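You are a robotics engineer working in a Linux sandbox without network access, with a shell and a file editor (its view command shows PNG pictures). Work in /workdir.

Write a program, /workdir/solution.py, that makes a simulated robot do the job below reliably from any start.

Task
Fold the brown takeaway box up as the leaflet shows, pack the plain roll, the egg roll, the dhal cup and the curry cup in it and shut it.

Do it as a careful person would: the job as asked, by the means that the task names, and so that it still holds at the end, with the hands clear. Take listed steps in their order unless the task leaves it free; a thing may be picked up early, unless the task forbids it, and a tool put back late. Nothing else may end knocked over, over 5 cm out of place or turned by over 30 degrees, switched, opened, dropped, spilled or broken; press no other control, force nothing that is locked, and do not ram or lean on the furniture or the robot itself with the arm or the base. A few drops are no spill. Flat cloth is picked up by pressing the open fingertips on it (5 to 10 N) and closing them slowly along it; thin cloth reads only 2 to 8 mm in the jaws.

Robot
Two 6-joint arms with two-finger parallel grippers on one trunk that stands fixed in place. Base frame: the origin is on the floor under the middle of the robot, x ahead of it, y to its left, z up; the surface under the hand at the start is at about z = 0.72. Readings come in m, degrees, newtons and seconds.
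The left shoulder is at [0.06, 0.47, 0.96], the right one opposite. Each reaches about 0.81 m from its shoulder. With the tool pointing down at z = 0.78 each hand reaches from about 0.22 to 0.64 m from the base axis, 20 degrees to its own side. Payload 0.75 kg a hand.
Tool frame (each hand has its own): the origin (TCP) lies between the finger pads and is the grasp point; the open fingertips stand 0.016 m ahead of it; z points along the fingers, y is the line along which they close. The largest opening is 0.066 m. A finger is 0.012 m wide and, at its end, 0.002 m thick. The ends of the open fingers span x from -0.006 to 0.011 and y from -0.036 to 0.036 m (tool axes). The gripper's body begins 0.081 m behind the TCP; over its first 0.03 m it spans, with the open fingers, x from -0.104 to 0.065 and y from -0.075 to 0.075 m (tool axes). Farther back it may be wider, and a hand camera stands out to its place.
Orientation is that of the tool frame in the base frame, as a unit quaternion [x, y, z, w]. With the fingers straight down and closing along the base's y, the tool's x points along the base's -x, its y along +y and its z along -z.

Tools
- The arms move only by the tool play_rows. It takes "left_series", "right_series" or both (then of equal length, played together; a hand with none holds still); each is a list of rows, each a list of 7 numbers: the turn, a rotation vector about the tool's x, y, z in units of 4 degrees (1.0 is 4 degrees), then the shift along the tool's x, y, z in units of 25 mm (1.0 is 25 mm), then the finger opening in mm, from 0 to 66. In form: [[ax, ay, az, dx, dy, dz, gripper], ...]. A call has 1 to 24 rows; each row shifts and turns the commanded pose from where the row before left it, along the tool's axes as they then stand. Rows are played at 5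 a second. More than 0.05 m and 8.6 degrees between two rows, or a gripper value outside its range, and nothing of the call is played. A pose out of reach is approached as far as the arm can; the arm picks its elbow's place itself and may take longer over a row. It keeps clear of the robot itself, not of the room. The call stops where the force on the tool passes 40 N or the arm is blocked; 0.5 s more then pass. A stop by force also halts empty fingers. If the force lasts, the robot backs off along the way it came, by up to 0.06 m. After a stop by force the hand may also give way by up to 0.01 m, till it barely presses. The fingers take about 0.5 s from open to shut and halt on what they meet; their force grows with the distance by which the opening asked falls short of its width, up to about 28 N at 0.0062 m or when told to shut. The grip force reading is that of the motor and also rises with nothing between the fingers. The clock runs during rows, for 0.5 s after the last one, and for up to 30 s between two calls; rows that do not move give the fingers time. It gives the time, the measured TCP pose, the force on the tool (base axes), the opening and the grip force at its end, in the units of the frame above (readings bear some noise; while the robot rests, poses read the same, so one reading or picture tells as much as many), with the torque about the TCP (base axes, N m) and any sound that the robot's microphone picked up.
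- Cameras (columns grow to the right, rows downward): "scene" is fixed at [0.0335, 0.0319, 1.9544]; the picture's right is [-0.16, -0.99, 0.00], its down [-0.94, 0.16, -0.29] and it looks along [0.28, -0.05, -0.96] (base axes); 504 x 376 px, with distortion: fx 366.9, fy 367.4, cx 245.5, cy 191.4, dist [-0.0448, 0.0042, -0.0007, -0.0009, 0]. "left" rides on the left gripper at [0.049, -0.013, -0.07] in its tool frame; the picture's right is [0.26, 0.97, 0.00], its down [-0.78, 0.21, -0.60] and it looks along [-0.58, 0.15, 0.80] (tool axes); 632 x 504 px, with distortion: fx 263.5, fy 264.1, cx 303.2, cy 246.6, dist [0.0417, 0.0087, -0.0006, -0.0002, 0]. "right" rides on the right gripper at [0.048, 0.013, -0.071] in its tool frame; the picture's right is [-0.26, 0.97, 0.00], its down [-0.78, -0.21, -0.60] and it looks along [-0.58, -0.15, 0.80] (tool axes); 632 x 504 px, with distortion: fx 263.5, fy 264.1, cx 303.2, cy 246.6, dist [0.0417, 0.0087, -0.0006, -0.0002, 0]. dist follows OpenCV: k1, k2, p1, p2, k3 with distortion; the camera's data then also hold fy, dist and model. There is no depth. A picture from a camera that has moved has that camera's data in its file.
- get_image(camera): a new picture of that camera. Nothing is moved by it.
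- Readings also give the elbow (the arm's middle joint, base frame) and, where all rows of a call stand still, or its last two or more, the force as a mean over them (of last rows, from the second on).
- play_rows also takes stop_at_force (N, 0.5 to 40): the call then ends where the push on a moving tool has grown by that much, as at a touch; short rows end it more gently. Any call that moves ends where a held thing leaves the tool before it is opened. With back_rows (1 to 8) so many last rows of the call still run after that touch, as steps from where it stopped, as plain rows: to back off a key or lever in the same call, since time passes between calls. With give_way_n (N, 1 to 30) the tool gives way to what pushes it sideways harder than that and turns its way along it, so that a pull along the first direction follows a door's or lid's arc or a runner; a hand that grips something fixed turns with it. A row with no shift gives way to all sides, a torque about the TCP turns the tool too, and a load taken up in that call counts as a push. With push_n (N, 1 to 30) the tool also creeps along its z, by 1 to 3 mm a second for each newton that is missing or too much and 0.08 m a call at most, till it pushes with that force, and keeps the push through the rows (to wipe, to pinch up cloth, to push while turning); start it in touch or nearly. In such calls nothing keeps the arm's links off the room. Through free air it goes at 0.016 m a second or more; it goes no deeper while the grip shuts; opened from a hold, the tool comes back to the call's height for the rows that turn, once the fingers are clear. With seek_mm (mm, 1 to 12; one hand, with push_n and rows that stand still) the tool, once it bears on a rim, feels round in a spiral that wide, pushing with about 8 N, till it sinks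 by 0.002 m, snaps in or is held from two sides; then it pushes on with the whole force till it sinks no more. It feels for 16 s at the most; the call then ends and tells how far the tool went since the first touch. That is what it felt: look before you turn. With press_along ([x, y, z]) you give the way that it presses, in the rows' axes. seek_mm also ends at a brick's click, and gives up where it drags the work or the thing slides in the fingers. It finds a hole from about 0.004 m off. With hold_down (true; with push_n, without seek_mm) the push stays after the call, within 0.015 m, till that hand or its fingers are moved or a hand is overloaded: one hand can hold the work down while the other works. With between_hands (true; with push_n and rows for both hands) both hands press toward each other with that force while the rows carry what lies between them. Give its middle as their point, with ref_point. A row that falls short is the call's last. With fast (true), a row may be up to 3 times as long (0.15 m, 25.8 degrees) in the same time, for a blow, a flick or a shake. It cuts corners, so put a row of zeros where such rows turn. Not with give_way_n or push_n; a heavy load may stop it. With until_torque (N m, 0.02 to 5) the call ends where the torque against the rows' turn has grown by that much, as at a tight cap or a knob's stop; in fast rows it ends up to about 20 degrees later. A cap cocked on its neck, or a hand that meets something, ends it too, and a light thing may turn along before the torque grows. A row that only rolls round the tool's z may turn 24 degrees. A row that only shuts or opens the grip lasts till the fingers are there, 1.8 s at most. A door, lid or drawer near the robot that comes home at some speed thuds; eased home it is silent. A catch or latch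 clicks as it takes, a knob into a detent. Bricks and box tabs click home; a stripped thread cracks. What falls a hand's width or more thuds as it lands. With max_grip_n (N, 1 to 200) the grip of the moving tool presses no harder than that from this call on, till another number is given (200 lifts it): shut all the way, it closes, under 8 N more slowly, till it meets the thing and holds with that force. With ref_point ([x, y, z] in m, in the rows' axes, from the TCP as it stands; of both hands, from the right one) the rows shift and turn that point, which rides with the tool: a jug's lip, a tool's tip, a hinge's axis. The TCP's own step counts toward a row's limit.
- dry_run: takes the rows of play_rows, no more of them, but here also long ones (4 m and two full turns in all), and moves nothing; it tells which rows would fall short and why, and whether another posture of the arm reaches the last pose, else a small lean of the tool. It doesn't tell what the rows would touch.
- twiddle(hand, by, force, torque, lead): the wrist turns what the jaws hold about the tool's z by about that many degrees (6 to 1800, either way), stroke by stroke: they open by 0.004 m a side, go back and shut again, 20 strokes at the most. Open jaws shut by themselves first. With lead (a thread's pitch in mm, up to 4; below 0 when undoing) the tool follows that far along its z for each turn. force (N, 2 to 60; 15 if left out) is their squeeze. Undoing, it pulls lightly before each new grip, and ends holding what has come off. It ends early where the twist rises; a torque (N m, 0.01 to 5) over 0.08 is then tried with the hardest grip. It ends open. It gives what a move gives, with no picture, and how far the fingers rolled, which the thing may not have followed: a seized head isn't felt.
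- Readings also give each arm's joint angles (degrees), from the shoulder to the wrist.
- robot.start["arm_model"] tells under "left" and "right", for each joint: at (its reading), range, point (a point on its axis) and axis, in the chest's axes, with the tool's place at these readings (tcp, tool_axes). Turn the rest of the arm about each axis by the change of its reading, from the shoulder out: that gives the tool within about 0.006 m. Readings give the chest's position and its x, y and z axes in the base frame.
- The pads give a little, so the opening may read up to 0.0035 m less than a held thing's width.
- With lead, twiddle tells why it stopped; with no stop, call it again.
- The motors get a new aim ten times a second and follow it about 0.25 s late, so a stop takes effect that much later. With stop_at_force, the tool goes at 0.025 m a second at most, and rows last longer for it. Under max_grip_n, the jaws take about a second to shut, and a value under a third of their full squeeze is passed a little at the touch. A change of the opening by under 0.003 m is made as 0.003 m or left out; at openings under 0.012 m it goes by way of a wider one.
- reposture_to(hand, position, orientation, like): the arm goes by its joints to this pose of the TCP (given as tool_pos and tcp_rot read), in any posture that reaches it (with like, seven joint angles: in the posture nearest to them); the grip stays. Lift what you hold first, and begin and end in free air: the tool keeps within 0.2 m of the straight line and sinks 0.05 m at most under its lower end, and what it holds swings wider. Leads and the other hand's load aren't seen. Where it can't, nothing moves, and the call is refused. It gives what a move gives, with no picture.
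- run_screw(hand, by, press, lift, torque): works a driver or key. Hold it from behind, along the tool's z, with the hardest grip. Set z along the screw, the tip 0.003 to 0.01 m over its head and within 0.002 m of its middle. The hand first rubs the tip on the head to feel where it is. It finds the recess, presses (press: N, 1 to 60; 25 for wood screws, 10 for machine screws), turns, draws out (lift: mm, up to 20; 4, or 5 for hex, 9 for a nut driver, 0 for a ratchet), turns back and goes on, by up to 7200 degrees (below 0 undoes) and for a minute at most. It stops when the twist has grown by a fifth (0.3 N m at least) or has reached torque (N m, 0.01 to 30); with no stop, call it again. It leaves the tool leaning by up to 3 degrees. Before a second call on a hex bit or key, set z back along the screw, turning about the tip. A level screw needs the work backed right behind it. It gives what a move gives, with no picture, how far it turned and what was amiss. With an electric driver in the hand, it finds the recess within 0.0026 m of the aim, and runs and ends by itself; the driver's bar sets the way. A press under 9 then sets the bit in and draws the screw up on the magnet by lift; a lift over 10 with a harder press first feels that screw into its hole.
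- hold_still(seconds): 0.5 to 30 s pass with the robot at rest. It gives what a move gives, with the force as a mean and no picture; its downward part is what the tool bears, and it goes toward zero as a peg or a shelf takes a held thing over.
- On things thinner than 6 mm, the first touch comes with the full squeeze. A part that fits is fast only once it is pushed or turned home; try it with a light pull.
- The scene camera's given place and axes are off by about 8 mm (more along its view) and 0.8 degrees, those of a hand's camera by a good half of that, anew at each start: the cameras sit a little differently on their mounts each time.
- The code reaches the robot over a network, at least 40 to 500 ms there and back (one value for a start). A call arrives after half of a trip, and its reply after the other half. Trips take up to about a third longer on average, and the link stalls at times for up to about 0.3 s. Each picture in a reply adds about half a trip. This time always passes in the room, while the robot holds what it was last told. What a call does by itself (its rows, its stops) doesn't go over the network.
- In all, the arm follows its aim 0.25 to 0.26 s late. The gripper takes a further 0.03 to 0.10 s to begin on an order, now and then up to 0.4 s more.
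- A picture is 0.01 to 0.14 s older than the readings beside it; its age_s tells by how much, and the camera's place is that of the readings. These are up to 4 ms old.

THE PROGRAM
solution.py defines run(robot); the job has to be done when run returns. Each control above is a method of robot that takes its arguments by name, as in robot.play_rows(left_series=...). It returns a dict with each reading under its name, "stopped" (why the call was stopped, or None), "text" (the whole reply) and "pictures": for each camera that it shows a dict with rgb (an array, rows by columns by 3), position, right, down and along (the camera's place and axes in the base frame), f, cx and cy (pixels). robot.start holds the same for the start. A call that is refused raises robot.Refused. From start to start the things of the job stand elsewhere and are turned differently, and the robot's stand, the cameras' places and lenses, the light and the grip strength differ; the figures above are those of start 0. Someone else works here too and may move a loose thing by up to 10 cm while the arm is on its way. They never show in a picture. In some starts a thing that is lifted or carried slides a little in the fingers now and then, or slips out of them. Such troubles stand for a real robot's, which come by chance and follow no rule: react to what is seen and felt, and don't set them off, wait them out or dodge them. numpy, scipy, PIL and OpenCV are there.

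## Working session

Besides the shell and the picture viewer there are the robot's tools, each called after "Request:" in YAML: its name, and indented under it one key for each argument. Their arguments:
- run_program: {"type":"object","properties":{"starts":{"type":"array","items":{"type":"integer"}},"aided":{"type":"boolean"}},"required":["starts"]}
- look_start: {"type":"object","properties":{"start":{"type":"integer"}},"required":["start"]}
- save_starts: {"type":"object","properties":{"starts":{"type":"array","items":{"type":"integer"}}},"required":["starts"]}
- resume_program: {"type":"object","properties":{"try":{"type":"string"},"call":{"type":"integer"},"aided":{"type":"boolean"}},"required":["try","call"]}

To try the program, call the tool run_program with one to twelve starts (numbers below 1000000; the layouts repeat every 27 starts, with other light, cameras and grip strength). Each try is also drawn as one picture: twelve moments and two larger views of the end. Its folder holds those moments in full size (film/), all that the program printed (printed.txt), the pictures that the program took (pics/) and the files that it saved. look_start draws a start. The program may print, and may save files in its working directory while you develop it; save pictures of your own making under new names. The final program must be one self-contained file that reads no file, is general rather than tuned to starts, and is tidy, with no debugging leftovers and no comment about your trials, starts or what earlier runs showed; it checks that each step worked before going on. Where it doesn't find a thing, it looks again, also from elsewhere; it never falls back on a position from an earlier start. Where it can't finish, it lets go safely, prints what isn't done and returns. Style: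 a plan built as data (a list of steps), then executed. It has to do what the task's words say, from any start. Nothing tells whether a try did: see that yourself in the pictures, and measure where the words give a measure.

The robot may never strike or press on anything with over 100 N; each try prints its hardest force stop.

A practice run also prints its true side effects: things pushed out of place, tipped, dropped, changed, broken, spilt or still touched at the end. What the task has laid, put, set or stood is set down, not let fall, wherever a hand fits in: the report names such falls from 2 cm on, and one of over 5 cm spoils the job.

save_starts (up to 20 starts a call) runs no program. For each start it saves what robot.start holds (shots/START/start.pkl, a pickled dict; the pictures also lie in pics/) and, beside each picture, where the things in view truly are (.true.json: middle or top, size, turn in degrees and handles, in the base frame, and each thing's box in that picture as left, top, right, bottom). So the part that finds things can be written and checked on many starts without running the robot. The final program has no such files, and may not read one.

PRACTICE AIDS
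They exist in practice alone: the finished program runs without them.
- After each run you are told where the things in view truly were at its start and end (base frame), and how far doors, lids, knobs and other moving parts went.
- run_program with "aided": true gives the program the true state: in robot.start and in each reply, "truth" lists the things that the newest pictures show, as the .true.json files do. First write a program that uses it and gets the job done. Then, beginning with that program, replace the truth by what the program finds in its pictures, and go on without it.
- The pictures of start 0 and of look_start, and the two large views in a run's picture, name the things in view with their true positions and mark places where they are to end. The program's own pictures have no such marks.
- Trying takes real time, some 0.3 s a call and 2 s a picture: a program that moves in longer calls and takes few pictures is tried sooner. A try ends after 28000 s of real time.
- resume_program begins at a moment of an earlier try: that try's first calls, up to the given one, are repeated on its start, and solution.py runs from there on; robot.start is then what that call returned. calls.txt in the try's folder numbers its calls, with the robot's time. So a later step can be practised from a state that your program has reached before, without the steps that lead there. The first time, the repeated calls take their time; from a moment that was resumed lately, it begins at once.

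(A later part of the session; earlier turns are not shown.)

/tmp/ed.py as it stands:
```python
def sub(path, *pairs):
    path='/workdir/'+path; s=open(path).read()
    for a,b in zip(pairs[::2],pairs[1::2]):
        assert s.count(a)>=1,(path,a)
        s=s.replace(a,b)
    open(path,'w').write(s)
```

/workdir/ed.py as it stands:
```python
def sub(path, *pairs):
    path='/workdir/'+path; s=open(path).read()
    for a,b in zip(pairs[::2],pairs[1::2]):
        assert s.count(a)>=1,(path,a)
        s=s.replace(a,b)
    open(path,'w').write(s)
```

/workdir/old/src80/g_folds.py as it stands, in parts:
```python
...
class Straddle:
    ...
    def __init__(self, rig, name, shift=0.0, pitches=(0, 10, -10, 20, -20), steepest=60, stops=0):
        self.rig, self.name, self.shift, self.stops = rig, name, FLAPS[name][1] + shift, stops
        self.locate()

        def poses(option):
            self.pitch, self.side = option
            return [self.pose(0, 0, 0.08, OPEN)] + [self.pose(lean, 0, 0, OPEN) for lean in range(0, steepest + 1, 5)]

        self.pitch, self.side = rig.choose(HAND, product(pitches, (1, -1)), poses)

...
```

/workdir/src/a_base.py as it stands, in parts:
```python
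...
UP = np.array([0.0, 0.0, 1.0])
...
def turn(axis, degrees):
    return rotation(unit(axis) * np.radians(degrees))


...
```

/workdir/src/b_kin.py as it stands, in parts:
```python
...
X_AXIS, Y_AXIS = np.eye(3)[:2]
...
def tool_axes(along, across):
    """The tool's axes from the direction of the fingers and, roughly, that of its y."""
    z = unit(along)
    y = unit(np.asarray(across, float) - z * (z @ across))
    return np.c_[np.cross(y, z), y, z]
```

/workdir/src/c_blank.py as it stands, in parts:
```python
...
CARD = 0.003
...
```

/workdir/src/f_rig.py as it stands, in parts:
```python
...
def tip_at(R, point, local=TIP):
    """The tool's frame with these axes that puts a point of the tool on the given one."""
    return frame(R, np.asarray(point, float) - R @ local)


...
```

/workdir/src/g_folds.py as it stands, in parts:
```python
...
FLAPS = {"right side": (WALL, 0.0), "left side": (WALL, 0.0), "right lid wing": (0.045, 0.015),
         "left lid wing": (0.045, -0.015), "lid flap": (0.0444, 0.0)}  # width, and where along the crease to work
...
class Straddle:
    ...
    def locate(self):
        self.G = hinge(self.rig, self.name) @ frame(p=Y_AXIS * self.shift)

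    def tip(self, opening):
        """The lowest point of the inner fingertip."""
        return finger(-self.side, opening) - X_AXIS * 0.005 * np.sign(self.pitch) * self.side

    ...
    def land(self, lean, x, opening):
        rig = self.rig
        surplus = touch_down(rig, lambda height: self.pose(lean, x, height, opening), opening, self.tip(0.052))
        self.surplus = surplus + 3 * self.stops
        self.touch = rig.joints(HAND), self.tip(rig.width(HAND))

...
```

```bash
cd /workdir && cat src/g_folds.py
```

```text
# ---------------------------------------------------------------- folding with one hand

# One finger holds the blank down beside a crease while the other draws the flap toward it.
HAND = "left"
SPLAY = 0.087  # the fingers' inner faces part by this much for each length toward the palm
KEPT, LOST = 0.62, 9.0  # a crease that was held at an angle comes to rest at KEPT * (angle - LOST)
PRESS = 26.0
PITCHES = (0, 10, -10, 20, -20)  # how the fingers may slant along a crease
WALL_TOP = 0.0067
LOCKED = {"front wall": 90, "wall top": 80, "inner wall": 100, "right side": 89, "left side": 89,
          "right front ear": 92, "left front ear": 92}
FLAPS = {"right side": (WALL, 0.0), "left side": (WALL, 0.0), "right lid wing": (0.045, 0.015),
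         "left lid wing": (0.045, -0.015), "lid flap": (0.0444, 0.0)}  # width, and where along the crease to work


def hinge(rig, name):
    """A crease's frame: x out over the flat flap, y along the crease, z up from the panel that bears it."""
    point, axis = crease(name)
    bearer = panel_frames(rig.belief.angles())[PANELS[name][0]]
    return rig.belief.box() @ bearer @ frame(np.c_[np.cross(UP, axis), -axis, UP], point)


def finger(side, opening):
    """A fingertip in the tool's frame."""
    return TIP + Y_AXIS * side * opening / 2


def touch_down(rig, pose, opening, point):
    """Sets a point of the left tool down on the card; `pose` gives the tool's frame for a height.

    Returns by how many newtons it presses harder than it is asked to."""
    down = [pose(height) for height in (0.018, 0.012, 0.009, 0.005, 0.002, 0.0005, 0, 0, 0)]
    rig.play(HAND, line(rig.aimed(HAND), down[0], 0.014) + down[1:3], opening)
    rig.trim(HAND)
    rig.play(HAND, down[3:], opening, np.outer([0, 0, 0, 6, 15, 15], -UP), point)
    lever = np.linalg.norm((rig.tool(HAND)[:3, 3] - SHOULDERS[HAND])[:2])
    return rig.force(HAND)[2] - 17 + np.interp(lever, [0.26, 0.38], [4, 0])  # friction reads more near the shoulder


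class Straddle:
    """The hand astride a flap's crease. Places are those of the inner fingertip, leans are inward."""

    def __init__(self, rig, name, shift=0.0, pitches=PITCHES, steepest=60, stops=0):
        self.rig, self.name, self.shift, self.stops, self.slipped = rig, name, FLAPS[name][1] + shift, stops, False
        self.locate()

        def poses(option):
            self.pitch, self.side = option
            return [self.pose(0, 0, 0.08, OPEN)] + [self.pose(lean, 0, 0, OPEN) for lean in range(0, steepest + 1, 5)]

        self.pitch, self.side = rig.choose(HAND, product(pitches, (1, -1)), poses)

    def locate(self):
        self.G = hinge(self.rig, self.name) @ frame(p=Y_AXIS * self.shift)

    def tip(self, opening):
        """The lowest point of the inner fingertip."""
        return finger(-self.side, opening) - X_AXIS * 0.005 * np.sign(self.pitch) * self.side

    def pose(self, lean, x, height, opening):
        twist = turn(UP, -self.pitch / 4)  # so the outer fingertip meets the flap's edge with its lowest corner
        axes = turn(-Y_AXIS, lean) @ twist @ turn(X_AXIS, self.pitch) @ tool_axes(-UP, self.side * X_AXIS)
        return self.G @ tip_at(axes, (x, 0, CARD / 2 + height), self.tip(opening))

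    def hovers(self):
        """Whether the hand is still above the crease, and the flap's angle known."""
        self.locate()
        off = gap(self.pose(0, -0.008, 0.075, OPEN), self.rig.aimed(HAND))
        return np.abs(off / (0.025, 0.04, 0.03, 0.2, 0.2, 0.2)).max() < 1 and self.rig.belief.doubt(self.name) < 4

    def land(self, lean, x, opening):
        rig = self.rig
        surplus = touch_down(rig, lambda height: self.pose(lean, x, height, opening), opening, self.tip(0.052))
        self.surplus = surplus + 3 * self.stops
        self.touch = rig.joints(HAND), self.tip(rig.width(HAND))

    def work(self, stations, asked=None, press=PRESS, pull=0.0, **options):
        """Goes through (lean, place, opening) with the inner fingertip pressed down and pulled inward."""
        poses = [self.pose(lean, x, 0, opening) for lean, x, opening in stations]
        openings = [opening for _, _, opening in stations]
        force = np.multiply.outer(np.subtract(press, self.surplus), -UP) - pull * self.G[:3, 0]
        at = self.tip(min(openings[-1], 0.052))
        self.rig.play(HAND, poses, openings if asked is None else asked, force, at, **options)

    def leave(self, lean, x, opening, height=0.06):
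        T = self.pose(lean, x, 0.002, opening)
        self.rig.play(HAND, [T] + line(T, self.pose(0, x, height, opening), 0.014), opening)
        self.rig.belief.feel(HAND, *self.touch, TABLE + CARD)

    def escape(self):
        """After a stop: rights the hand where it stands, opens it and lifts it off."""
        rig, self.stops = self.rig, self.stops + 1
        opening = rig.width(HAND)
        x, _, height = apply(inverse(self.G) @ rig.tool(HAND), self.tip(opening))
        rig.go(HAND, self.pose(10, x, height, opening), min(opening + 0.006, OPEN))
        wider = np.linspace(opening, OPEN, 4)
        rig.play(HAND, [self.pose(10, x, height, g) for g in wider], wider)
        rig.go(HAND, self.pose(0, x, 0.07, OPEN), step=0.014)


def stroke(hand, lean):
    """Lifts a flat flap by its edge, held between the crease and the outer finger. Returns where it should rest."""
    rig, name = hand.rig, hand.name
    span = underside(name, flap_angle(rig, name))[-1, 0]
    opening = min(OPEN, span + 0.014)
    inside = (opening - span) / 2
    hand.land(-2, -inside, opening)
    hand.work([(-2.5, -inside, span + inside)] * 7, [opening] + [span - 0.01] * 6, pull=3, max_grip_n=9)
    held = rig.width(HAND)
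    x = min(span - held, -0.004)
    fresh = flap_angle(rig, name) < 13  # a fresh crease is stiffest
    extra = np.clip(24 - 3 * hand.stops - rig.force(HAND)[2], 0, 10) * fresh
    hand.work([(-2, x, held)] * 2, span - 0.013, 28 + extra, pull=5)
    leans = np.linspace(0, lean, int(lean / 4.5) + 2)
    leans = np.r_[leans, [lean] * 4]
    press = np.interp(leans, [18, 40], [28 + extra, 22])
    hand.work([(t, x, held) for t in leans], span - 0.013, press, 7 + extra / 4, max_grip_n=13 + extra / 4)
    hand.slipped = fresh and rig.width(HAND) < span - 0.009
    back = max(0.0, 0.6 * lean - 10)
    leans = np.linspace(lean, back, int((lean - back) / 7) + 2)[1:]
    hand.work([(t, x, held) for t in leans] + [(back, x, OPEN)] * 2,
              [span - 0.013] * len(leans) + [OPEN] * 2, 22, max_grip_n=8)
    hand.leave(back, x - 0.002, OPEN)
    return max(flap_angle(rig, name) + lean / 4, lean / 2)


def flap_angle(rig, name):
    return rig.belief.angles()[name]


def locked(rig):
    return rig.belief.held.any()


def heading(degrees):
    return np.array([np.cos(np.radians(degrees)), np.sin(np.radians(degrees))])


def underside(name, angle):
    """Points (out, up) along a flap's underside; up counts from the blank's top."""
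    return np.outer(np.linspace(0, FLAPS[name][0], 30), heading(angle)) + CARD / 2 * (heading(angle - 90) - (0, 1))


def jaw_opening(points, lean, inside):
    """The opening at which the outer finger meets these points, the inner one standing that far inside the crease."""
    t, points = np.radians(lean), points + (inside, 0)
    across, up = points @ (np.cos(t), np.sin(t)), points @ (-np.sin(t), np.cos(t))
    return float(np.max((across - SPLAY * up)[up >= min(0, up.max())]))


def draw(hand, angle, dwell):
    """Draws a raised flap over toward the inner finger and holds it there a while. Returns where it should rest."""
    rig, name = hand.rig, hand.name
    width = FLAPS[name][0]
    start = flap_angle(rig, name)
    free = OPEN - 0.004 - underside(name, start)[-1, 0]
    inside, lean = (min(free, 0.85 * width), 42) if angle > 130 else (0.005, angle - 88)
    opening = min(OPEN, jaw_opening(underside(name, start), 0, inside) + 0.009)
    hand.land(0, -inside, opening)
    angles = np.linspace(start, angle, 14)
    leans = np.interp(angles, [max(start, 60), 125 if angle > 130 else angle], [0, lean])
    stations = [(t, -inside, max(jaw_opening(underside(name, a), t, inside), CARD)) for a, t in zip(angles, leans)]
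    stations += stations[-1:] * 2
    press = 23 if angle > 130 else np.interp(np.r_[angles, angle, angle], [50, 100], [23, 14])
    hand.work(stations, [max(g - 0.002, 0) for _, _, g in stations], press, max_grip_n=22)
    rig.wait(dwell)
    back = [(t, -inside, jaw_opening(underside(name, a), t, inside) + 0.004)
            for a, t in zip(np.linspace(angle, KEPT * (angle - LOST) - 8, 8), np.linspace(lean, 0, 8))]
    back = [(t, x, min(max(g, 0.008), OPEN)) for t, x, g in back]
    hand.work(back, press=np.linspace(18, 8, 8))
    hand.leave(*back[-1], 0.095)
    return KEPT * (angle - LOST)


def inspect_flap(hand):
    """Looks at a flap from either side of its crease till its angle is plain."""
    rig, name = hand.rig, hand.name
    for x in (0.015, -0.03, -0.008):
        if rig.belief.doubt(name) > 4:
            rig.go(HAND, hand.pose(0, x, 0.085, OPEN))
            rig.belief.unsettle(0.002, 0.5)
            rig.look(HAND)


def fold_flap(rig, name, goal):
    """Works a side, a lid wing or the lid flap until it rests at the goal's angle."""
    hand, primed, held, slippery = None, False, 0.0, []
    for _ in range(12):
        if flap_angle(rig, name) > goal - 4 and rig.belief.doubt(name) < 4:
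            return
        place = hinge(rig, name)[:3, 3]
        overhangs, cramped = place[0] < rig.edge + 0.012, np.linalg.norm((place - SHOULDERS[HAND])[:2]) < 0.255
        if overhangs or cramped:
            bring_box(rig, 0.44, 0.22, slack=0)
            hand = None
        if hand is None or hand.slipped or not hand.hovers():
            hand = Straddle(rig, name, pitches=sorted(PITCHES, key=slippery.count), stops=hand.stops if hand else 0)
            rig.travel(HAND, hand.pose(0, -0.008, 0.075, OPEN), OPEN, 0.11)
            rig.look(HAND)
            inspect_flap(hand)
        angle = flap_angle(rig, name)
        if angle > goal - 4:
            return
        hand.locate()
        try:
            if angle < 13 and not primed:
                rest, primed = stroke(hand, 17), True
            elif angle < 36:
                rest, primed = stroke(hand, 55 if angle < 15 else 45), False
            elif angle < 55:
                rest = draw(hand, min(118, goal / KEPT + LOST + 2), 4)
            else:
                held = min(held + (goal - 2 - angle) / KEPT, 165) if held else goal / KEPT + LOST - 3
                rest = draw(hand, held, 6)
        except Stopped:
            hand.escape()
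            rest = angle + 20
        if hand.slipped:
            slippery, primed, rest = slippery + [hand.pitch], False, angle + 5
        ears = [ear for ear in CREASES if PANELS[ear][0] == name and held > 141]  # these bend back on the blank
        rig.review({name: rest, **{ear: flap_angle(rig, ear) for ear in ears}})
    raise Trouble(f"the {name} does not stay up")


def corner(rig, name):
    """The box's frame and, in it, the foot of an ear's crease, the way the unfolded ear points and the way inward."""
    x = HALF_WIDTH * (1 if name.startswith("right") else -1)
    y = 0.0782 * (1 if "back" in name else -1)
    return rig.belief.box(), np.array([x, y, CARD / 2]), np.sign(y) * Y_AXIS, -np.sign(x) * X_AXIS


def ear_stations(rig, name, angle, side, lean):
    """Poses, each a function of opening and height, and the openings that draw an ear round to the angle."""
    box, origin, along, inward = corner(rig, name)
    start = rig.belief.angles()[name]

    def ear(a):
        a = np.radians(a)
        return along * np.cos(a) + inward * np.sin(a), along * np.sin(a) - inward * np.cos(a)

    def pose(axes, opening, height=0.0):
        return box @ tip_at(axes, pin + UP * height, finger(-side, opening))

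    way, outer = ear(angle)
    square = np.interp(flap_angle(rig, PANELS[name][0]), [70, 80], [0.03, 0.04])
    far = np.interp(angle, [90, 130, 150], [square, 0.042, 0.049])
    pin = origin + far * way - 0.002 * outer
    poses, openings = [], []
    for share in np.r_[-1, np.linspace(0, 1, 12)]:  # the first one is for coming down, well clear of the ear
        way, outer = ear(start + max(share, 0) * (angle - start))
        out = np.interp(share, [-1, 0, 1], [0.012 if start < 25 else 0.022, min(0.028, 0.7 * far), far])
        reach = origin + out * way + 0.002 * outer - pin
        across = unit(reach)
        slant = np.arccos(np.clip(across @ outer, -1, 1))
        openings.append(np.linalg.norm(reach) + max(0.005 * np.tan(slant), 0.019 * np.tan(slant) - 0.004) - 0.001)
        tilt = np.interp(share, [0, 0.7], [max(lean, 5), lean])
        poses.append(partial(pose, turn(np.cross(across, UP), tilt) @ tool_axes(-UP, side * across)))
    return poses, np.minimum(np.r_[OPEN, openings[1:]], OPEN)


def draw_ear(rig, name, angle, dwell):
    def merit(style):
        poses, openings = ear_stations(rig, name, angle, *style)
        q, room = rig.posture(HAND, [poses[0](OPEN, 0.08)] + [pose(g) for pose, g in zip(poses, openings)])
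        last, (box, origin, _, _) = poses[-1](0), corner(rig, name)
        slim = last[:3, 0] @ (last[:3, 3] - apply(box, origin)) < 0
        return -100 if q is None else 3 * min(room, 12) + min(room, 25) + 30 * slim - 2 * abs(style[1] - 2.5)

    side, lean = max([(side, lean) for side in (1, -1) for lean in (2.5, 6, 10)], key=merit)
    rig.travel(HAND, ear_stations(rig, name, angle, side, lean)[0][0](OPEN, 0.075), OPEN, 0.085)
    rig.look(HAND)
    poses, openings = ear_stations(rig, name, angle, side, lean)
    rig.go(HAND, poses[0](OPEN, 0.06))
    rig.trim(HAND)
    surplus = touch_down(rig, lambda height: poses[0](OPEN, height), OPEN, finger(-side, 0.052))
    path = [poses[0](max(openings[1], 0.055))] + [pose(g) for pose, g in zip(poses[1:], openings[1:])]
    rig.play(HAND, path + path[-1:], np.r_[max(openings[1], 0.055), openings[1:-1], 0, 0], (surplus - 19) * UP,
             finger(-side, 0.025), max_grip_n=12)
    rig.wait(dwell)
    back = [(poses[k], min(openings[k] + 0.008, OPEN)) for k in range(11, 5, -1)]
    rig.play(HAND, [pose(g) for pose, g in back], [g for _, g in back], np.outer(np.linspace(14, 4, 6) - surplus, -UP))
    pose, g = back[-1]
    rig.play(HAND, [pose(g, height) for height in (0.003, 0.012, 0.03, 0.055, 0.08)], g)
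    wall = PANELS[name][0]
    rig.review({wall: flap_angle(rig, wall), name: KEPT * (angle - LOST) - 8})


def inspect_ear(rig, name):
    """Looks at an ear from close by, from one side after another, till its angle is plain."""
    for bearing in (0, 45, -45):
        if rig.belief.doubt(name) > 4:
            box, origin, _, inward = corner(rig, name)
            target = apply(box, origin + 0.025 * inward + UP * WALL)
            way = turn(UP, bearing) @ ((target - SHOULDERS[HAND]) * (1, 1, 0))
            rig.view(HAND, target, [(way, elevation, 0.15) for elevation in (95, 85, 105, 75)])
            rig.belief.unsettle(0.002, 0.5)
            rig.look(HAND)


def steady_side(rig, name):
    """Sees to it that an ear's side stands well on the table and upright."""
    side, (box, origin, _, _) = PANELS[name][0], corner(rig, name)
    bring_box(rig, slack=0 if apply(box, origin)[0] < rig.edge - 0.005 else 2.5)
    if flap_angle(rig, side) < 72:
        if all(flap_angle(rig, ear) < 20 for ear in CREASES if PANELS[ear][0] == side):
            fold_flap(rig, side, 83)
        else:
            set_upright(rig, side)


def fold_ear(rig, name, spare=0):
    """Works an ear until it rests across the floor, or short of that by no more than `spare` degrees."""
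    held = 149
    for _ in range(7):
        inspect_ear(rig, name)
        if flap_angle(rig, name) - min(rig.belief.doubt(name), 6) > 80 - spare:
            return
        steady_side(rig, name)
        angle = flap_angle(rig, name)
        if angle < 17 and "front" in name:  # any farther, and the inner finger would stand in a slot of the floor
            draw_ear(rig, name, min(75, angle + 88), 2)
        elif angle < 58:
            draw_ear(rig, name, min(132, angle + 88), 6 if angle > 20 else 2)
        else:
            held = min(held + 4, 160)
            draw_ear(rig, name, held, 8)
    raise Trouble(f"the {name} does not stay in")


def check_ears(rig, which):
    """Looks whether the front or the back ears have stayed in, and folds them again where not."""
    for name in (f"right {which} ear", f"left {which} ear"):
        rig.belief.expect(name, flap_angle(rig, name), 15)
        fold_ear(rig, name, 5 if which == "front" else 2)


# ---------------------------------------------------------------- the front wall

def tilt_box(rig, degrees=76.0):
    """Takes the box by a back ear and tips it forward, so that the table bends the front wall's crease."""
    name = "left back ear"

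    def grasp(height, lean=None):
        ear = rig.belief.box() @ panel_frames(rig.belief.angles())[name]
        along = turn(ear[:3, 2], pitch if lean is None else lean) @ ear[:3, 0]
        axes = tool_axes(along, ear[:3, 2])
        axes = axes if axes[:, 0] @ ear[:3, 1] < 0 else axes @ turn(UP, 180)
        return frame(p=-along * height) @ tip_at(axes, apply(ear, (-0.1015, 0.0782 + 0.044, 0)))

    def tipped(a, lean=None):
        box = rig.belief.box()
        return about(apply(box, (0, -HALF_DEPTH, -CARD / 2)), box[:3, 0], a) @ grasp(0.0, lean)

    set_upright(rig, "left side")
    pitch = rig.choose(HAND, (15, 20, 10, 25, 5, 30, 0),
                       lambda lean: [grasp(0.075, lean)] + [tipped(a, lean) for a in np.linspace(0, degrees, 8)])
    rig.travel(HAND, grasp(0.075), 0.03, 0.085)
    rig.look(HAND, {name: flap_angle(rig, name)})
    rig.play(HAND, line(rig.aimed(HAND), grasp(0.055), 0.01) + [grasp(height) for height in (0.04, 0.025, 0.015)], 0.03)
    rig.trim(HAND)
    rig.play(HAND, [grasp(0.005)] + [grasp(0.0)] * 5, [0.03] * 2 + [0] * 4, max_grip_n=200)
    rig.play(HAND, [tipped(a) for a in np.arange(0, degrees + 1, 4)], 0)
    rig.wait(10)
    back = np.arange(degrees, -1, -4)
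    rig.play(HAND, [tipped(a) for a in back] + [grasp(0.0)] * 3, [0] * len(back) + [0.03] * 3)
    rig.play(HAND, [grasp(height) for height in (0.01, 0.025, 0.045, 0.065, 0.085)], 0.03)
    rig.review({"left side": 84, "front wall": 38})
    if flap_angle(rig, "front wall") < 28:
        raise Trouble("the front wall does not stay up")


FRONT = ("front wall", "wall top", "inner wall")


def front_angles(rig):
    return np.array([flap_angle(rig, name) for name in FRONT])


def on_front(angles, along, outward=CARD / 2):
    """The point (out, up) that far along the inner wall from its crease and that far outward of the card's middle."""
    turns = np.cumsum(angles)
    return heading(turns) @ (WALL, WALL_TOP, along) + outward * heading(turns[-1] - 90)


def pinch_upright(hand):
    hand.locate()
    hand.land(2, -0.005, 0.04)
    stations = [(5, -0.003, opening) for opening in (0.03, 0.02, 0.012, 0.006, 0.004, 0.004, 0.004, 0.004)]
    hand.work(stations, [0.03, 0.02, 0.012] + [0] * 5, [14, 14, 10, 4, 4, 4, 10, 14], max_grip_n=20)


def release_upright(hand):
    hand.work([(2, -0.003, opening) for opening in (0.01, 0.02, 0.024)], press=[14, 8, 4])
    hand.leave(2, -0.003, 0.024, 0.085)


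def set_upright(rig, name):
    """Pinches a side upright: where a side leans out, its ears stand too high for the wall top to pass over."""
    if flap_angle(rig, name) > 80:
        return
    hand = Straddle(rig, name, steepest=10)
    rig.travel(HAND, hand.pose(0, -0.012, 0.075, 0.045), 0.045, 0.11)
    rig.look(HAND)
    pinch_upright(hand)
    release_upright(hand)
    rig.review({name: 84})


def sweep_front(rig):
    """The left hand holds a side upright as a stop; the right sweeps the front panels up and over the ears."""
    def lever(angles):
        """Close to the inner wall's crease, so that it is the wall top's crease that gives."""
        return np.interp(angles[1], [55, 70], [0.015, 0.02])

    def sweeper(angles, outward=0.005, axes=None, farther=0.0):
        out, up = on_front(angles, lever(angles) + farther, outward)
        return tip_at(chosen if axes is None else axes, apply(hinge(rig, "front wall"), (out, -0.068, up)))

    def stages():
        start = front_angles(rig)
        return start, start * (0, 1, 1) + (90, 4, 3), (90, 76 - max(start[2], 8), max(start[2], 0) + 8)

    def ready(back=0.0, axes=None):
        """Before the front panels, and higher than the food."""
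        return sweeper(front_angles(rig), 0.022, axes, 0.02) @ frame(p=-UP * back)

    def sweep(path, moment):
        a = np.radians(np.sum(path, axis=1) - 14)
        push = moment / (lever(path[-1]) + 0.01) * np.c_[-np.sin(a), np.cos(a)]
        force = push @ hinge(rig, "front wall")[:3, [0, 2]].T
        for name, rest in zip(FRONT, np.maximum(start, KEPT * (path[-1] - LOST))):
            rig.belief.expect(name, rest, 20)
        rig.play("right", [sweeper(angles) for angles in path], 0, force)
        if np.linalg.norm(rig.miss("right")) > 0.028:
            raise Trouble("the front wall does not give")

    ways = [turn(UP, slant) @ rig.belief.box()[:3, 1] for slant in (0, -15, 15, -30, 30)]
    chosen = rig.choose("right", [pointing(way, elevation) for elevation in (45, 50, 40, 55, 35) for way in ways],
                        lambda axes: [ready(0.06, axes)] + [sweeper(angles, 0.005, axes) for angles in stages()])
    stop = Straddle(rig, "left side", -0.015, (20, 26, 14), 10)
    rig.travel(HAND, stop.pose(0, -0.012, 0.075, 0.045), 0.045, 0.13)
    rig.look(HAND)
    above = ready()[:3, 3] + UP * 0.085 - rig.belief.box()[:3, 1] * 0.05
    rig.travel("right", tip_at(pointing(unit(chosen[:, 2] * (1, 1, 0)), 70), above), OPEN, 0.15)
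    seen = rig.glance("right", {"front wall": flap_angle(rig, "front wall")})
    rig.go("right", raised(ready(0.05), 0.03), 0)
    rig.trim("right")
    if not (rig.glance("right") or seen):
        raise Trouble("the front wall does not show as it should")
    start, upright, over = stages()
    pinch_upright(stop)
    rig.go("right", ready(0.04))
    rig.go("right", ready(), step=0.012)
    rig.trim("right")
    rig.go("right", sweeper(start, 0.012), step=0.008)
    for part in np.split(np.linspace(start, upright, 12), 2):
        sweep(part, 0.1 if start[1] < 20 else 0.17)
    for part in np.split(np.linspace(upright, over, 50), 10):
        sweep(part, np.interp(part[-1, 1] - upright[1], [0, 12], [0.17, 0.31]))
    sweep(np.array([over] * 3), 0.26)
    release_upright(stop)
    for name, angle, doubt in zip(FRONT, np.add(over, (0, 4, 4)), (1, 6, 6)):
        rig.belief.expect(name, angle, doubt)


def squeeze_front(rig):
    """The left hand takes the inner wall over from the right, bends it down and squeezes its tabs into their slots."""
    def pose(lean, point, which, opening):
        """The inner (1), the outer (-1) or both (0) fingertips at a point."""
        axes = turn(-Y_AXIS, lean) @ tool_axes(-UP, -X_AXIS)
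        return hinge(rig, "front wall") @ tip_at(axes, (point[0], 0.03, point[1]), finger(which, opening))

    def course(stations, asked=None, down=0.0):
        openings = [station[3] for station in stations] if asked is None else asked
        force = np.multiply.outer(np.broadcast_to(down, len(stations)), -UP)
        return rig.course(HAND, [pose(*station) for station in stations], openings, force)

    def work(stations, asked=None, down=0.0, **options):
        rig.drive({HAND: course(stations, asked, down)}, **options)

    def spot(slope, along):
        return on_front((90, 80 + min(slope, 12), max(slope - 2, 10)), along)

    def astride(*stations):
        """The outer fingertip on the front wall; openings and heights are in mm."""
        return [(lean, (0.001, height / 1000), -1, opening / 1000) for opening, height, lean in stations]

    level, clicks = spot(0, 0.026), rig.clicks
    rig.go(HAND, pose(42, level + (-0.02, 0.04), 1, 0.03), 0.03)
    rig.belief.unsettle(0.006, 1.5)
    rig.glance(HAND)
    work([(42, level + (0, height), 1, 0.03) for height in (0.025, 0.014)])
    rig.trim(HAND)
    work([(42, level + (0, height), 1, 0.03) for height in (0.008, 0.004, 0.001, 0)])
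    rising = [raised(rig.aimed("right"), height) for height in (0, 0.001, 0.002, 0.005, 0.012, 0.025)]
    rig.drive({HAND: course([(42, level, 1, 0.03)] * 6, down=[2, 4, 6, 8, 9, 9]),
               "right": rig.course("right", rising, force=np.outer([7, 5, 3, 1, 0, 0], -UP))})
    rig.go("right", raised(rig.aimed("right"), 0.06) @ frame(p=-UP * 0.15))
    work([(lean, level, 1, 0.05) for lean in np.linspace(42, -14, 14)], down=9)
    lower = [(-14, spot(slope, along), 1, 0.048) for slope, along in np.linspace((2, 0.026), (22, 0.036), 14)]
    work(lower, down=9, max_grip_n=200)
    if not rig.insist(HAND, lambda: work(lower[-1:] * 3, down=9), -UP, 0.004):
        raise Trouble("the inner wall does not go down")
    work(astride(*np.linspace((45, 28, -13), (37.5, 21, -5), 8)), down=7)
    work(astride(*np.linspace((36.5, 20, -3), (31, 16, 6), 8)), down=np.linspace(6, 4, 8))
    work(astride((29, 14, 6), (29, 12, 6), (29, 10, 6)), down=2)
    work(astride((25, 10, 6), (21, 10, 5), (18, 10, 4), (14, 10, 2), (11, 10, 0), (9, 10, -1)),
         [0.024, 0.018, 0.012, 0, 0, 0])
    for _ in range(3):
        work(astride((9, 9, 2), (9, 7, 5), (9, 4, 5), (9, 3, 5)), 0, [4, 12, 20, 20])
        if rig.clicks > clicks:
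            break
        work(astride((9, 6, 2), (12, 10, 0), (12, 14, 0), (9, 14, -2)), [0, 0.014, 0.014, 0])
    if rig.clicks == clicks:
        heights = 0.008, 0.008, 0.01, 0.012, 0.02, 0.035, 0.055, 0.08, 0.11
        openings = [0.02, 0.035, 0.05] + [OPEN] * 6
        work([(0, (-0.004, height), 0, opening) for height, opening in zip(heights, openings)])
        raise Trouble("the tabs did not click")
    work(astride((9, 6, 2), (9, 8, 0), *[(9, 10, 0)] * 4), [0] * 4 + [0.03] * 2)
    work([(0, (-0.0033, height), 0, 0.04) for height in (0.02, 0.04, 0.06, 0.08, 0.1)])


def roll_over(rig):
    """Folds the wall top and the inner wall over the front ears."""
    if locked(rig):
        return
    if flap_angle(rig, "wall top") > 10 or rig.belief.doubt("wall top") > UNSURE:
        rig.overlook(HAND)
        rig.review(dict(zip(FRONT, front_angles(rig))))
    set_upright(rig, "right side")
    sweep_front(rig)
    clicks = rig.clicks
    try:
        squeeze_front(rig)
    finally:
        for name, rest in zip(FRONT, (55, 54, 45)):
            rig.belief.expect(name, rest, 20)
        if rig.clicks > clicks:
            rig.belief.lock(LOCKED)
    rig.review()
    rig.park("right")
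```

```bash
cd /workdir && cat > a_.py <<'EOF'
from ed import sub
sub("src/g_folds.py",
"""        self.rig, self.name, self.shift, self.stops, self.slipped = rig, name, FLAPS[name][1] + shift, stops, False
        self.locate()
""",
"""        self.rig, self.name, self.shift, self.stops = rig, name, FLAPS[name][1] + shift, stops
        self.twist, self.slipped = 0.0, False
        self.locate()
""",
"""        twist = turn(UP, -self.pitch / 4)  # so the outer fingertip meets the flap's edge with its lowest corner
        axes = turn(-Y_AXIS, lean) @ twist @ turn(X_AXIS, self.pitch) @ tool_axes(-UP, self.side * X_AXIS)
        return self.G @ tip_at(axes, (x, 0, CARD / 2 + height), self.tip(opening))
""",
"""        axes = turn(UP, self.twist) @ turn(X_AXIS, self.pitch) @ tool_axes(-UP, self.side * X_AXIS)
        return self.G @ tip_at(turn(-Y_AXIS, lean) @ axes, (x, 0, CARD / 2 + height), self.tip(opening))
""",
"""    def land(self, lean, x, opening):
        rig = self.rig
""",
"""    def land(self, lean, x, opening, twist=0.0):
        rig, self.twist = self.rig, twist
""",
"""    hand.land(-2, -inside, opening)
""",
"""    hand.land(-2, -inside, opening, -hand.pitch / 4)  # the outer fingertip meets the edge with its lowest corner
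""")
EOF
python3 a_.py && cat src/h_lid.py src/j_plan.py
```

```text
# ---------------------------------------------------------------- the back wall and the lid

LID, AJAR = 0.1528, 57  # the lid's length, and its angle when the flap is first touched
BRACE = np.array([-2 * HALF_DEPTH - 0.008, 0.035])  # where the right hand backs the front wall
# Fold angles, and their doubts, of the shut lid and of one that has sprung open.
SHUT = {"back wall": (88, 3), "lid": (93, 20), "lid flap": (85, 3), "right lid wing": (90, 3), "left lid wing": (90, 3)}
SPRUNG = {"back wall": (48, 15), "lid": (40, 20), "lid flap": (50, 10)}


def tilt_back(rig, degrees=84.0):
    """Takes the box by its front wall and tips it backward, so that the table bends the back wall's crease."""
    def grasp(side, height=0.0):
        return rig.belief.box() @ tip_at(tool_axes(-UP, side * Y_AXIS), (0, -0.0782, 0.014 + height))

    def tipped(side, a):
        box, start = rig.belief.box(), grasp(side)
        lead = about(apply(start, TIP), -box[:3, 0], min(a, 4))
        return about(apply(box, (0, HALF_DEPTH, -CARD / 2)), -box[:3, 0], a) @ lead @ start

    tips = np.arange(0, degrees + 1, 7)
    side = rig.choose(HAND, (1, -1), lambda side: [grasp(side, 0.07)] + [tipped(side, a) for a in tips])
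    rig.travel(HAND, grasp(side, 0.07), 0.035, 0.09)
    rig.look(HAND)
    down = [grasp(side, height) for height in (0.05, 0.035, 0.02, 0.01)]
    rig.play(HAND, line(rig.aimed(HAND), down[0], 0.01) + down[1:], 0.035)
    rig.trim(HAND)
    rig.play(HAND, [grasp(side)] * 5, [0.035] + [0] * 4, max_grip_n=200)
    rig.play(HAND, [tipped(side, a) for a in np.arange(0, degrees + 1, 4)], 0)
    rig.wait(8)
    back = np.arange(degrees, -1, -4)
    rig.play(HAND, [tipped(side, a) for a in back] + [grasp(side)] * 3, [0] * len(back) + [0.03] * 3)
    rig.play(HAND, [grasp(side, height) for height in (0.01, 0.025, 0.045, 0.065, 0.085)], 0.03)
    rig.view(HAND, rig.belief.box()[:3, 3], [(turn(UP, slant) @ X_AXIS, 90, 0.3) for slant in (0, -20, 20)])
    rig.review({"back wall": 35, "lid": 7})
    if flap_angle(rig, "back wall") < 20:
        raise Trouble("the back wall does not stay up")


def on_lid(wall, lid, along):
    """A point (out, up) of the lid's outer face that far from its crease, at these fold angles."""
    return WALL * heading(wall) + along * heading(wall + lid) + CARD / 2 * heading(wall + lid - 90)


def on_flap(wall, lid, flap, along):
    """The same for the lid's flap."""
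    turns = np.cumsum([wall, lid, flap])
    return heading(turns) @ (WALL, LID, along) + CARD / 2 * heading(turns[-1] - 90)


def expect_all(rig, angles):
    for name, (angle, doubt) in angles.items():
        rig.belief.expect(name, angle, doubt)


class Lid:
    """The left hand leads the lid over and holds it by the hinge; the right braces the box and tucks the flap in."""

    def __init__(self, rig):
        self.rig, self.flap, bent = rig, flap_angle(rig, "lid flap"), np.clip(flap_angle(rig, "lid") - 8, 0, 40)
        self.raising = [(wall, bent) for wall in np.linspace(flap_angle(rig, "back wall"), 90, 12)]
        self.raising += [(90, lid) for lid in np.linspace(bent + 4, 44, 11)]
        self.ahead = 0.0

        def right_poses(slant):
            self.slant = slant
            visits = (BRACE + (-0.03, 0.08), 45), (BRACE, 45), (on_flap(90, 75, 105, 0.026), 30)
            return [self.right(*visit) for visit in visits]

        def left_poses(side):
            self.side = side
            return [self.fork(*p)[0] for p in self.raising] + [self.astride(lid)[0] for lid in range(44, 95, 10)]

        self.slant = rig.choose("right", (0, -15, 15, -30, 30), right_poses)
        self.side = rig.choose(HAND, (1, -1), left_poses)

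    def left(self, lean, point, which, opening):
        """The left tool's pose with its front (1) or its rear (-1) fingertip at a point, and the opening."""
        axes = turn(-Y_AXIS, lean) @ tool_axes(-UP, self.side * X_AXIS)
        local = finger(-self.side * which, opening)
        return hinge(self.rig, "back wall") @ tip_at(axes, (point[0], 0, point[1]), local), opening

    def right(self, point, elevation):
        G = hinge(self.rig, "back wall")
        return tip_at(pointing(turn(UP, self.slant) @ G[:3, 0], elevation), apply(G, (point[0], 0, point[1])))

    def fork(self, wall, lid):
        opening = np.interp(wall + lid, [72, 86], [OPEN, 0.04])
        return self.left(max(wall + lid - 150, -72), on_lid(wall, lid, LID - 0.02), -1, opening)

    def astride(self, lid):
        front, rear = on_lid(90, lid, 0.048), np.array([CARD / 2 + 0.001, WALL - 0.014])
        return self.left(-np.degrees(np.arctan2(*np.abs(front - rear)[::-1])), front, 1, np.linalg.norm(front - rear))

    def drive(self, stations, force=(0, 0), points=None, push=None):
        """Takes the left hand through its stations and, if they are given, the right fingertip through points."""
        rig, plane = self.rig, hinge(self.rig, "back wall")[:3, [0, 2]].T
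        courses = {HAND: rig.course(HAND, [T for T, _ in stations], [g for _, g in stations], np.dot(force, plane))}
        if points is not None:
            courses["right"] = rig.course("right", [self.right(point, 32) for point in points], 0, push @ plane)
        rig.drive(courses)

    def approach(self):
        """Sets the right hand against the front wall and the left one behind the lid's end."""
        rig, (wall, lid) = self.rig, self.raising[0]
        rig.travel(HAND, self.fork(wall, lid)[0] @ frame(p=-UP * 0.08), OPEN, 0.2)
        rig.look(HAND)
        rig.travel("right", self.right(BRACE - (0.03, 0), 45), 0, 0.1)
        rig.glance("right", least=FAIR_MATCH)
        rig.go("right", self.right(BRACE, 45), step=0.01)
        for back in (0.03, 0.0):
            rig.go(HAND, self.fork(wall - 2, lid)[0] @ frame(p=-UP * back), step=0.015)

    def lead_over(self):
        """Raises the lid by its end, then slides down it and sets the fingers astride its hinge."""
        def bearing(along):
            return 0.3 / along * heading(224)

        for part in np.array_split(np.array(self.raising), 2):
            self.drive([self.fork(*p) for p in part])
        far, near = on_lid(90, 44, LID - 0.02), on_lid(90, 44, 0.048)
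        self.drive([self.left(lean, far, -1, 0.04) for lean in np.linspace(-20, -54, 6)]
                   + [self.left(-54, far, -1, opening) for opening in (0.03, 0.02, 0.01, 0, 0)], bearing(0.13))
        leans, alongs = np.linspace((-50, 0.125), (-25, 0.048), 9).T
        self.drive([self.left(lean, on_lid(90, 44, along), 1, 0) for lean, along in zip(leans, alongs)],
                   [bearing(along) + 0.08 / along * heading(-46) for along in alongs])
        self.drive([self.left(-25, near, 1, opening) for opening in np.linspace(0.01, OPEN, 6)]
                   + [self.left(lean, near, 1, OPEN) for lean in np.linspace(-30, -54, 5)], bearing(0.048))
        self.drive([self.astride(lid) for lid in np.linspace(44, AJAR, 6)], np.linspace(bearing(0.048), (-1, -7.5), 6))
        self.rig.go("right", self.right(BRACE + (-0.05, 0.03), 40))

    def tuck(self, spare):
        """Bends the flap under and lowers the lid. Tells whether the flap has gone in behind the front wall.

        The left hand keeps back by as many degrees as the lid is seen to run ahead of it, and by `spare` more."""
        def sweep(first, last, count=5):
            lids, flaps, pushes = np.linspace(first, last, count).T
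            points = [on_flap(90, lid, flap, 0.03) + 0.0026 * heading(lid + flap) for lid, flap in zip(lids, flaps)]
            push = np.outer(pushes, heading(-10))
            self.drive([self.astride(lid - self.ahead) for lid in lids], (-1, -7) - push * (0.9, 0), points, push)

        rig = self.rig
        rig.go("right", self.right(on_flap(90, AJAR, self.flap, 0.027) + (-0.08, 0.01), 45))
        self.drive([self.astride(AJAR)] * 3, (-1, -7.5))
        expect_all(rig, {"back wall": (90, 2), "lid": (AJAR - 1, 5), "lid flap": (self.flap, 4)})
        rig.belief.unsettle(0.005, 1.5)
        rig.glance("right", reaches=(0.0, 0.04), least=FAIR_MATCH)
        wall, lid, flap = (flap_angle(rig, name) for name in ("back wall", "lid", "lid flap"))
        self.ahead = np.clip(wall + lid - 90 - AJAR + 3, 0, 8) + spare
        touch = on_flap(wall, lid, flap, 0.03) + 0.003 * heading(wall + lid + flap - 90)
        rig.go("right", self.right(touch + (-0.03, 0.02), 32))
        rig.go("right", self.right(touch + (0.003, 0.008), 32), step=0.012)
        rig.trim("right")
        sag, under = dict(rig.sag), (65, 104, 5.5)
        sweep((lid, flap, 0), (62, 84, 4))
        sweep((62.5, 88, 4.5), under)
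        for _ in range(3):
            if max(abs(rig.miss(hand) @ rig.belief.box()[:3, 1]) for hand in HANDS) < 0.002:
                break
            for hand in HANDS:
                rig.trim(hand)
            sweep(under, under, 2)
        sweep((66.5, 104, 5.5), (77, 105, 5.5), 8)
        rig.sag = sag
        return rig.miss("right")[2] < 0.013

    def press_home(self):
        """Draws the right fingertip out from under the lid, presses the lid down a while and lets go."""
        rig, last = self.rig, on_flap(90, 77, 105, 0.03) + (-0.0026, 0)
        pushes, away = np.array([5, 3, 1, 0, 0]), np.outer((0.002, 0.005, 0.009, 0.015, 0.03), (-1, 0.5))
        self.drive([self.astride(lid) for lid in np.linspace(78, 80, 5) - self.ahead * pushes / 5],
                   np.c_[-pushes, [-8] * 5], last + away, np.outer(pushes, heading(-10)))
        self.drive([self.astride(lid) for lid in np.linspace(82, 93, 6)], (0, -11))
        rig.wait(5)
        rig.go(HAND, rig.aimed(HAND) @ frame(p=-UP * 0.02), step=0.005)
        rig.go(HAND, rig.aimed(HAND) @ frame(p=-UP * 0.08))


def covered(rig):
    """Whether the right hand's camera sees smooth card, and no food or shade, where the shut lid lies."""
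    picture, top = rig.picture("right"), grid(np.arange(-0.08, 0.081, 0.004), np.arange(-0.065, 0.066, 0.004))
    view = inverse(rig.eye("right", picture)) @ rig.belief.box()
    pixels = picture.project(apply(view, np.dstack([top, np.full(top.shape[:2], WALL)])))
    shown = picture.inside(pixels) & (sample(picture.hidden, pixels) < 0.01)
    shade = np.log(sample(picture.rgb[..., 0], pixels) + 10)[shown]
    return len(shade) > 300 and np.percentile(np.abs(shade - np.median(shade)), 90) < 0.45


def shut_lid(rig):
    """Shuts the lid and looks whether it stays shut with the hands clear."""
    def lid_down():
        return flap_angle(rig, "lid") + flap_angle(rig, "back wall") > 174

    if not lid_down():
        lid = Lid(rig)
        lid.approach()
        try:
            lid.lead_over()
            if not any(lid.tuck(spare) for spare in (0, 3, 6, 0)):
                raise Trouble("the lid flap does not go in")
            lid.press_home()
        except Trouble:
            expect_all(rig, SPRUNG)
            raise
        expect_all(rig, SHUT)
    rig.park(HAND)
    views = [(turn(UP, slant) @ Y_AXIS, elevation, 0.25) for elevation in (70, 60, 50) for slant in (-30, 0)]
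    rig.view("right", rig.belief.box()[:3, 3], views)
    if not covered(rig):
        expect_all(rig, SPRUNG)
        raise Trouble("the lid has sprung open")
    rig.review({"lid": 93}, "right")
    rig.park("right")
    if not lid_down():
        raise Trouble("the lid does not stay down")


# ---------------------------------------------------------------- the job

def find_mounts(rig):
    """Finds where each hand's camera truly sits, from the open fingers in its picture."""
    for hand in HANDS:
        rig.park(hand)
        picture = rig.picture(hand)
        nominal = inverse(links(hand, rig.joints(hand))[0]) @ picture.pose
        first = Picture(rig.robot.start["pictures"][hand])
        fits = [find_mount(picture, nominal, rig.width(hand)),
                find_mount(first, nominal, rig.robot.start[hand + "_width"])]
        rig.belief.mounts[hand] = min(fits, key=lambda fit: fit[1])[0]


def find_box(rig):
    """Seeks the box all over the table from overhead, and else through the left hand's camera."""
    for hand in HANDS:
        rig.park(hand)
    rig.belief.unsettle(0.1, 30)
    try:
        rig.look("scene", reach=0.3)
    except Trouble:
        rig.view(HAND, rig.belief.box()[:3, 3], [(X_AXIS, elevation, 0.4) for elevation in (95, 80, 65)])
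        rig.look(HAND, reach=0.25)


def survey(rig):
    """Finds the box, learns from several sides of it how far each arm's readings are off, and finds the food."""
    find_mounts(rig)
    rig.belief.place_box(on_table(0.45, 0.25, 0), 0.1, 30)
    find_box(rig)
    for hand, y, views in (("right", -0.12, ((60, 85, 0.34), (90, 70, 0.3), (70, 60, 0.26))),
                           (HAND, 0.03, ((0, 90, 0.36), (-90, 90, 0.28), (80, 100, 0.28), (0, 65, 0.26)))):
        for bearing, elevation, distance in views:
            way = turn(UP, bearing) @ X_AXIS
            options = [(way, elevation - less, distance + less / 400) for less in range(0, 51, 10)]
            rig.view(hand, apply(rig.belief.box(), (0, y, 0)), options)
            rig.look(hand, reach=0.05)
        rig.park(hand)
    picture = rig.picture("scene")
    rig.edge = near_edge(picture, rig.eye("scene", picture))
    seek_food(rig, FOOD)


def fold_first_side(rig):
    """Raises the side that lies handier, so that the box can be moved by it."""
    if max(flap_angle(rig, name) for name in ("right side", "left side")) < 60:
        fold_flap(rig, "right side" if rig.belief.box()[0, 3] < 0.43 else "left side", 83)


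def recover(rig):
    """Lets go, lifts the hands clear and finds the box anew."""
    let_go(rig)
    find_box(rig)


def let_go(rig):
    """Opens the fingers a little and draws each hand back that is near the table."""
    for hand in HANDS:
        try:
            rig.grip(hand, min(rig.width(hand) + 0.012, OPEN), max_grip_n=200)
            if apply(rig.aimed(hand), TIP)[2] < TABLE + 0.2:
                rig.go(hand, rig.aimed(hand) @ frame(p=-UP * 0.06), step=0.012)
        except (Trouble, rig.robot.Refused) as trouble:
            print(f"letting go: {trouble}")


PLAN = [
    ("look over the table", survey),
    ("fold a side up", fold_first_side),
    ("set the blank square", bring_box),
    ("fold the right side up", fold_flap, "right side", 83),
    ("fold the left side up", fold_flap, "left side", 83),
    ("set the blank square", bring_box, 0.415, 0.23),
    ("fold the right front ear in", fold_ear, "right front ear"),
    ("fold the left front ear in", fold_ear, "left front ear"),
    ("fold the right back ear in", fold_ear, "right back ear"),
    ("fold the left back ear in", fold_ear, "left back ear"),
    ("check the front ears", check_ears, "front"),
    ("set the box square", bring_box),
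    ("fold the front wall up", tilt_box),
    ("bring the box near the right arm", bring_box, 0.415, 0.2, 0.135),
    ("fold the wall top and the inner wall over", roll_over),
    ("check the back ears", check_ears, "back"),
    ("set the box square", bring_box, 0.415, 0.21),
    ("fold the right lid wing up", fold_flap, "right lid wing", 94),
    ("move the box away from the left shoulder", bring_box, 0.445, 0.21),
    ("fold the left lid wing up", fold_flap, "left lid wing", 94),
    ("fold the lid flap up", fold_flap, "lid flap", 56),
    ("set the box square", bring_box, 0.415, 0.21),
    ("fold the back wall up", tilt_back),
    ("look for the food", seek_food, FOOD),
    *[(f"pack the {name}", pack, name) for name in FOOD],
    ("bring the box near the right arm", bring_box, 0.415, 0.16),
    ("shut the lid", shut_lid),
]


def run(robot):
    rig = Rig(robot)
    for index, (title, action, *arguments) in enumerate(PLAN):
        for attempt in range(4):
            try:
                if attempt:
                    recover(rig)
                action(rig, *arguments)
                break
            except (Trouble, robot.Refused) as trouble:
                print(f"{title}: {trouble}")
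        else:
            let_go(rig)
            print("Not done:", "; ".join(step[0] for step in PLAN[index:]))
            return
    print("The box is folded, packed and shut.")
```

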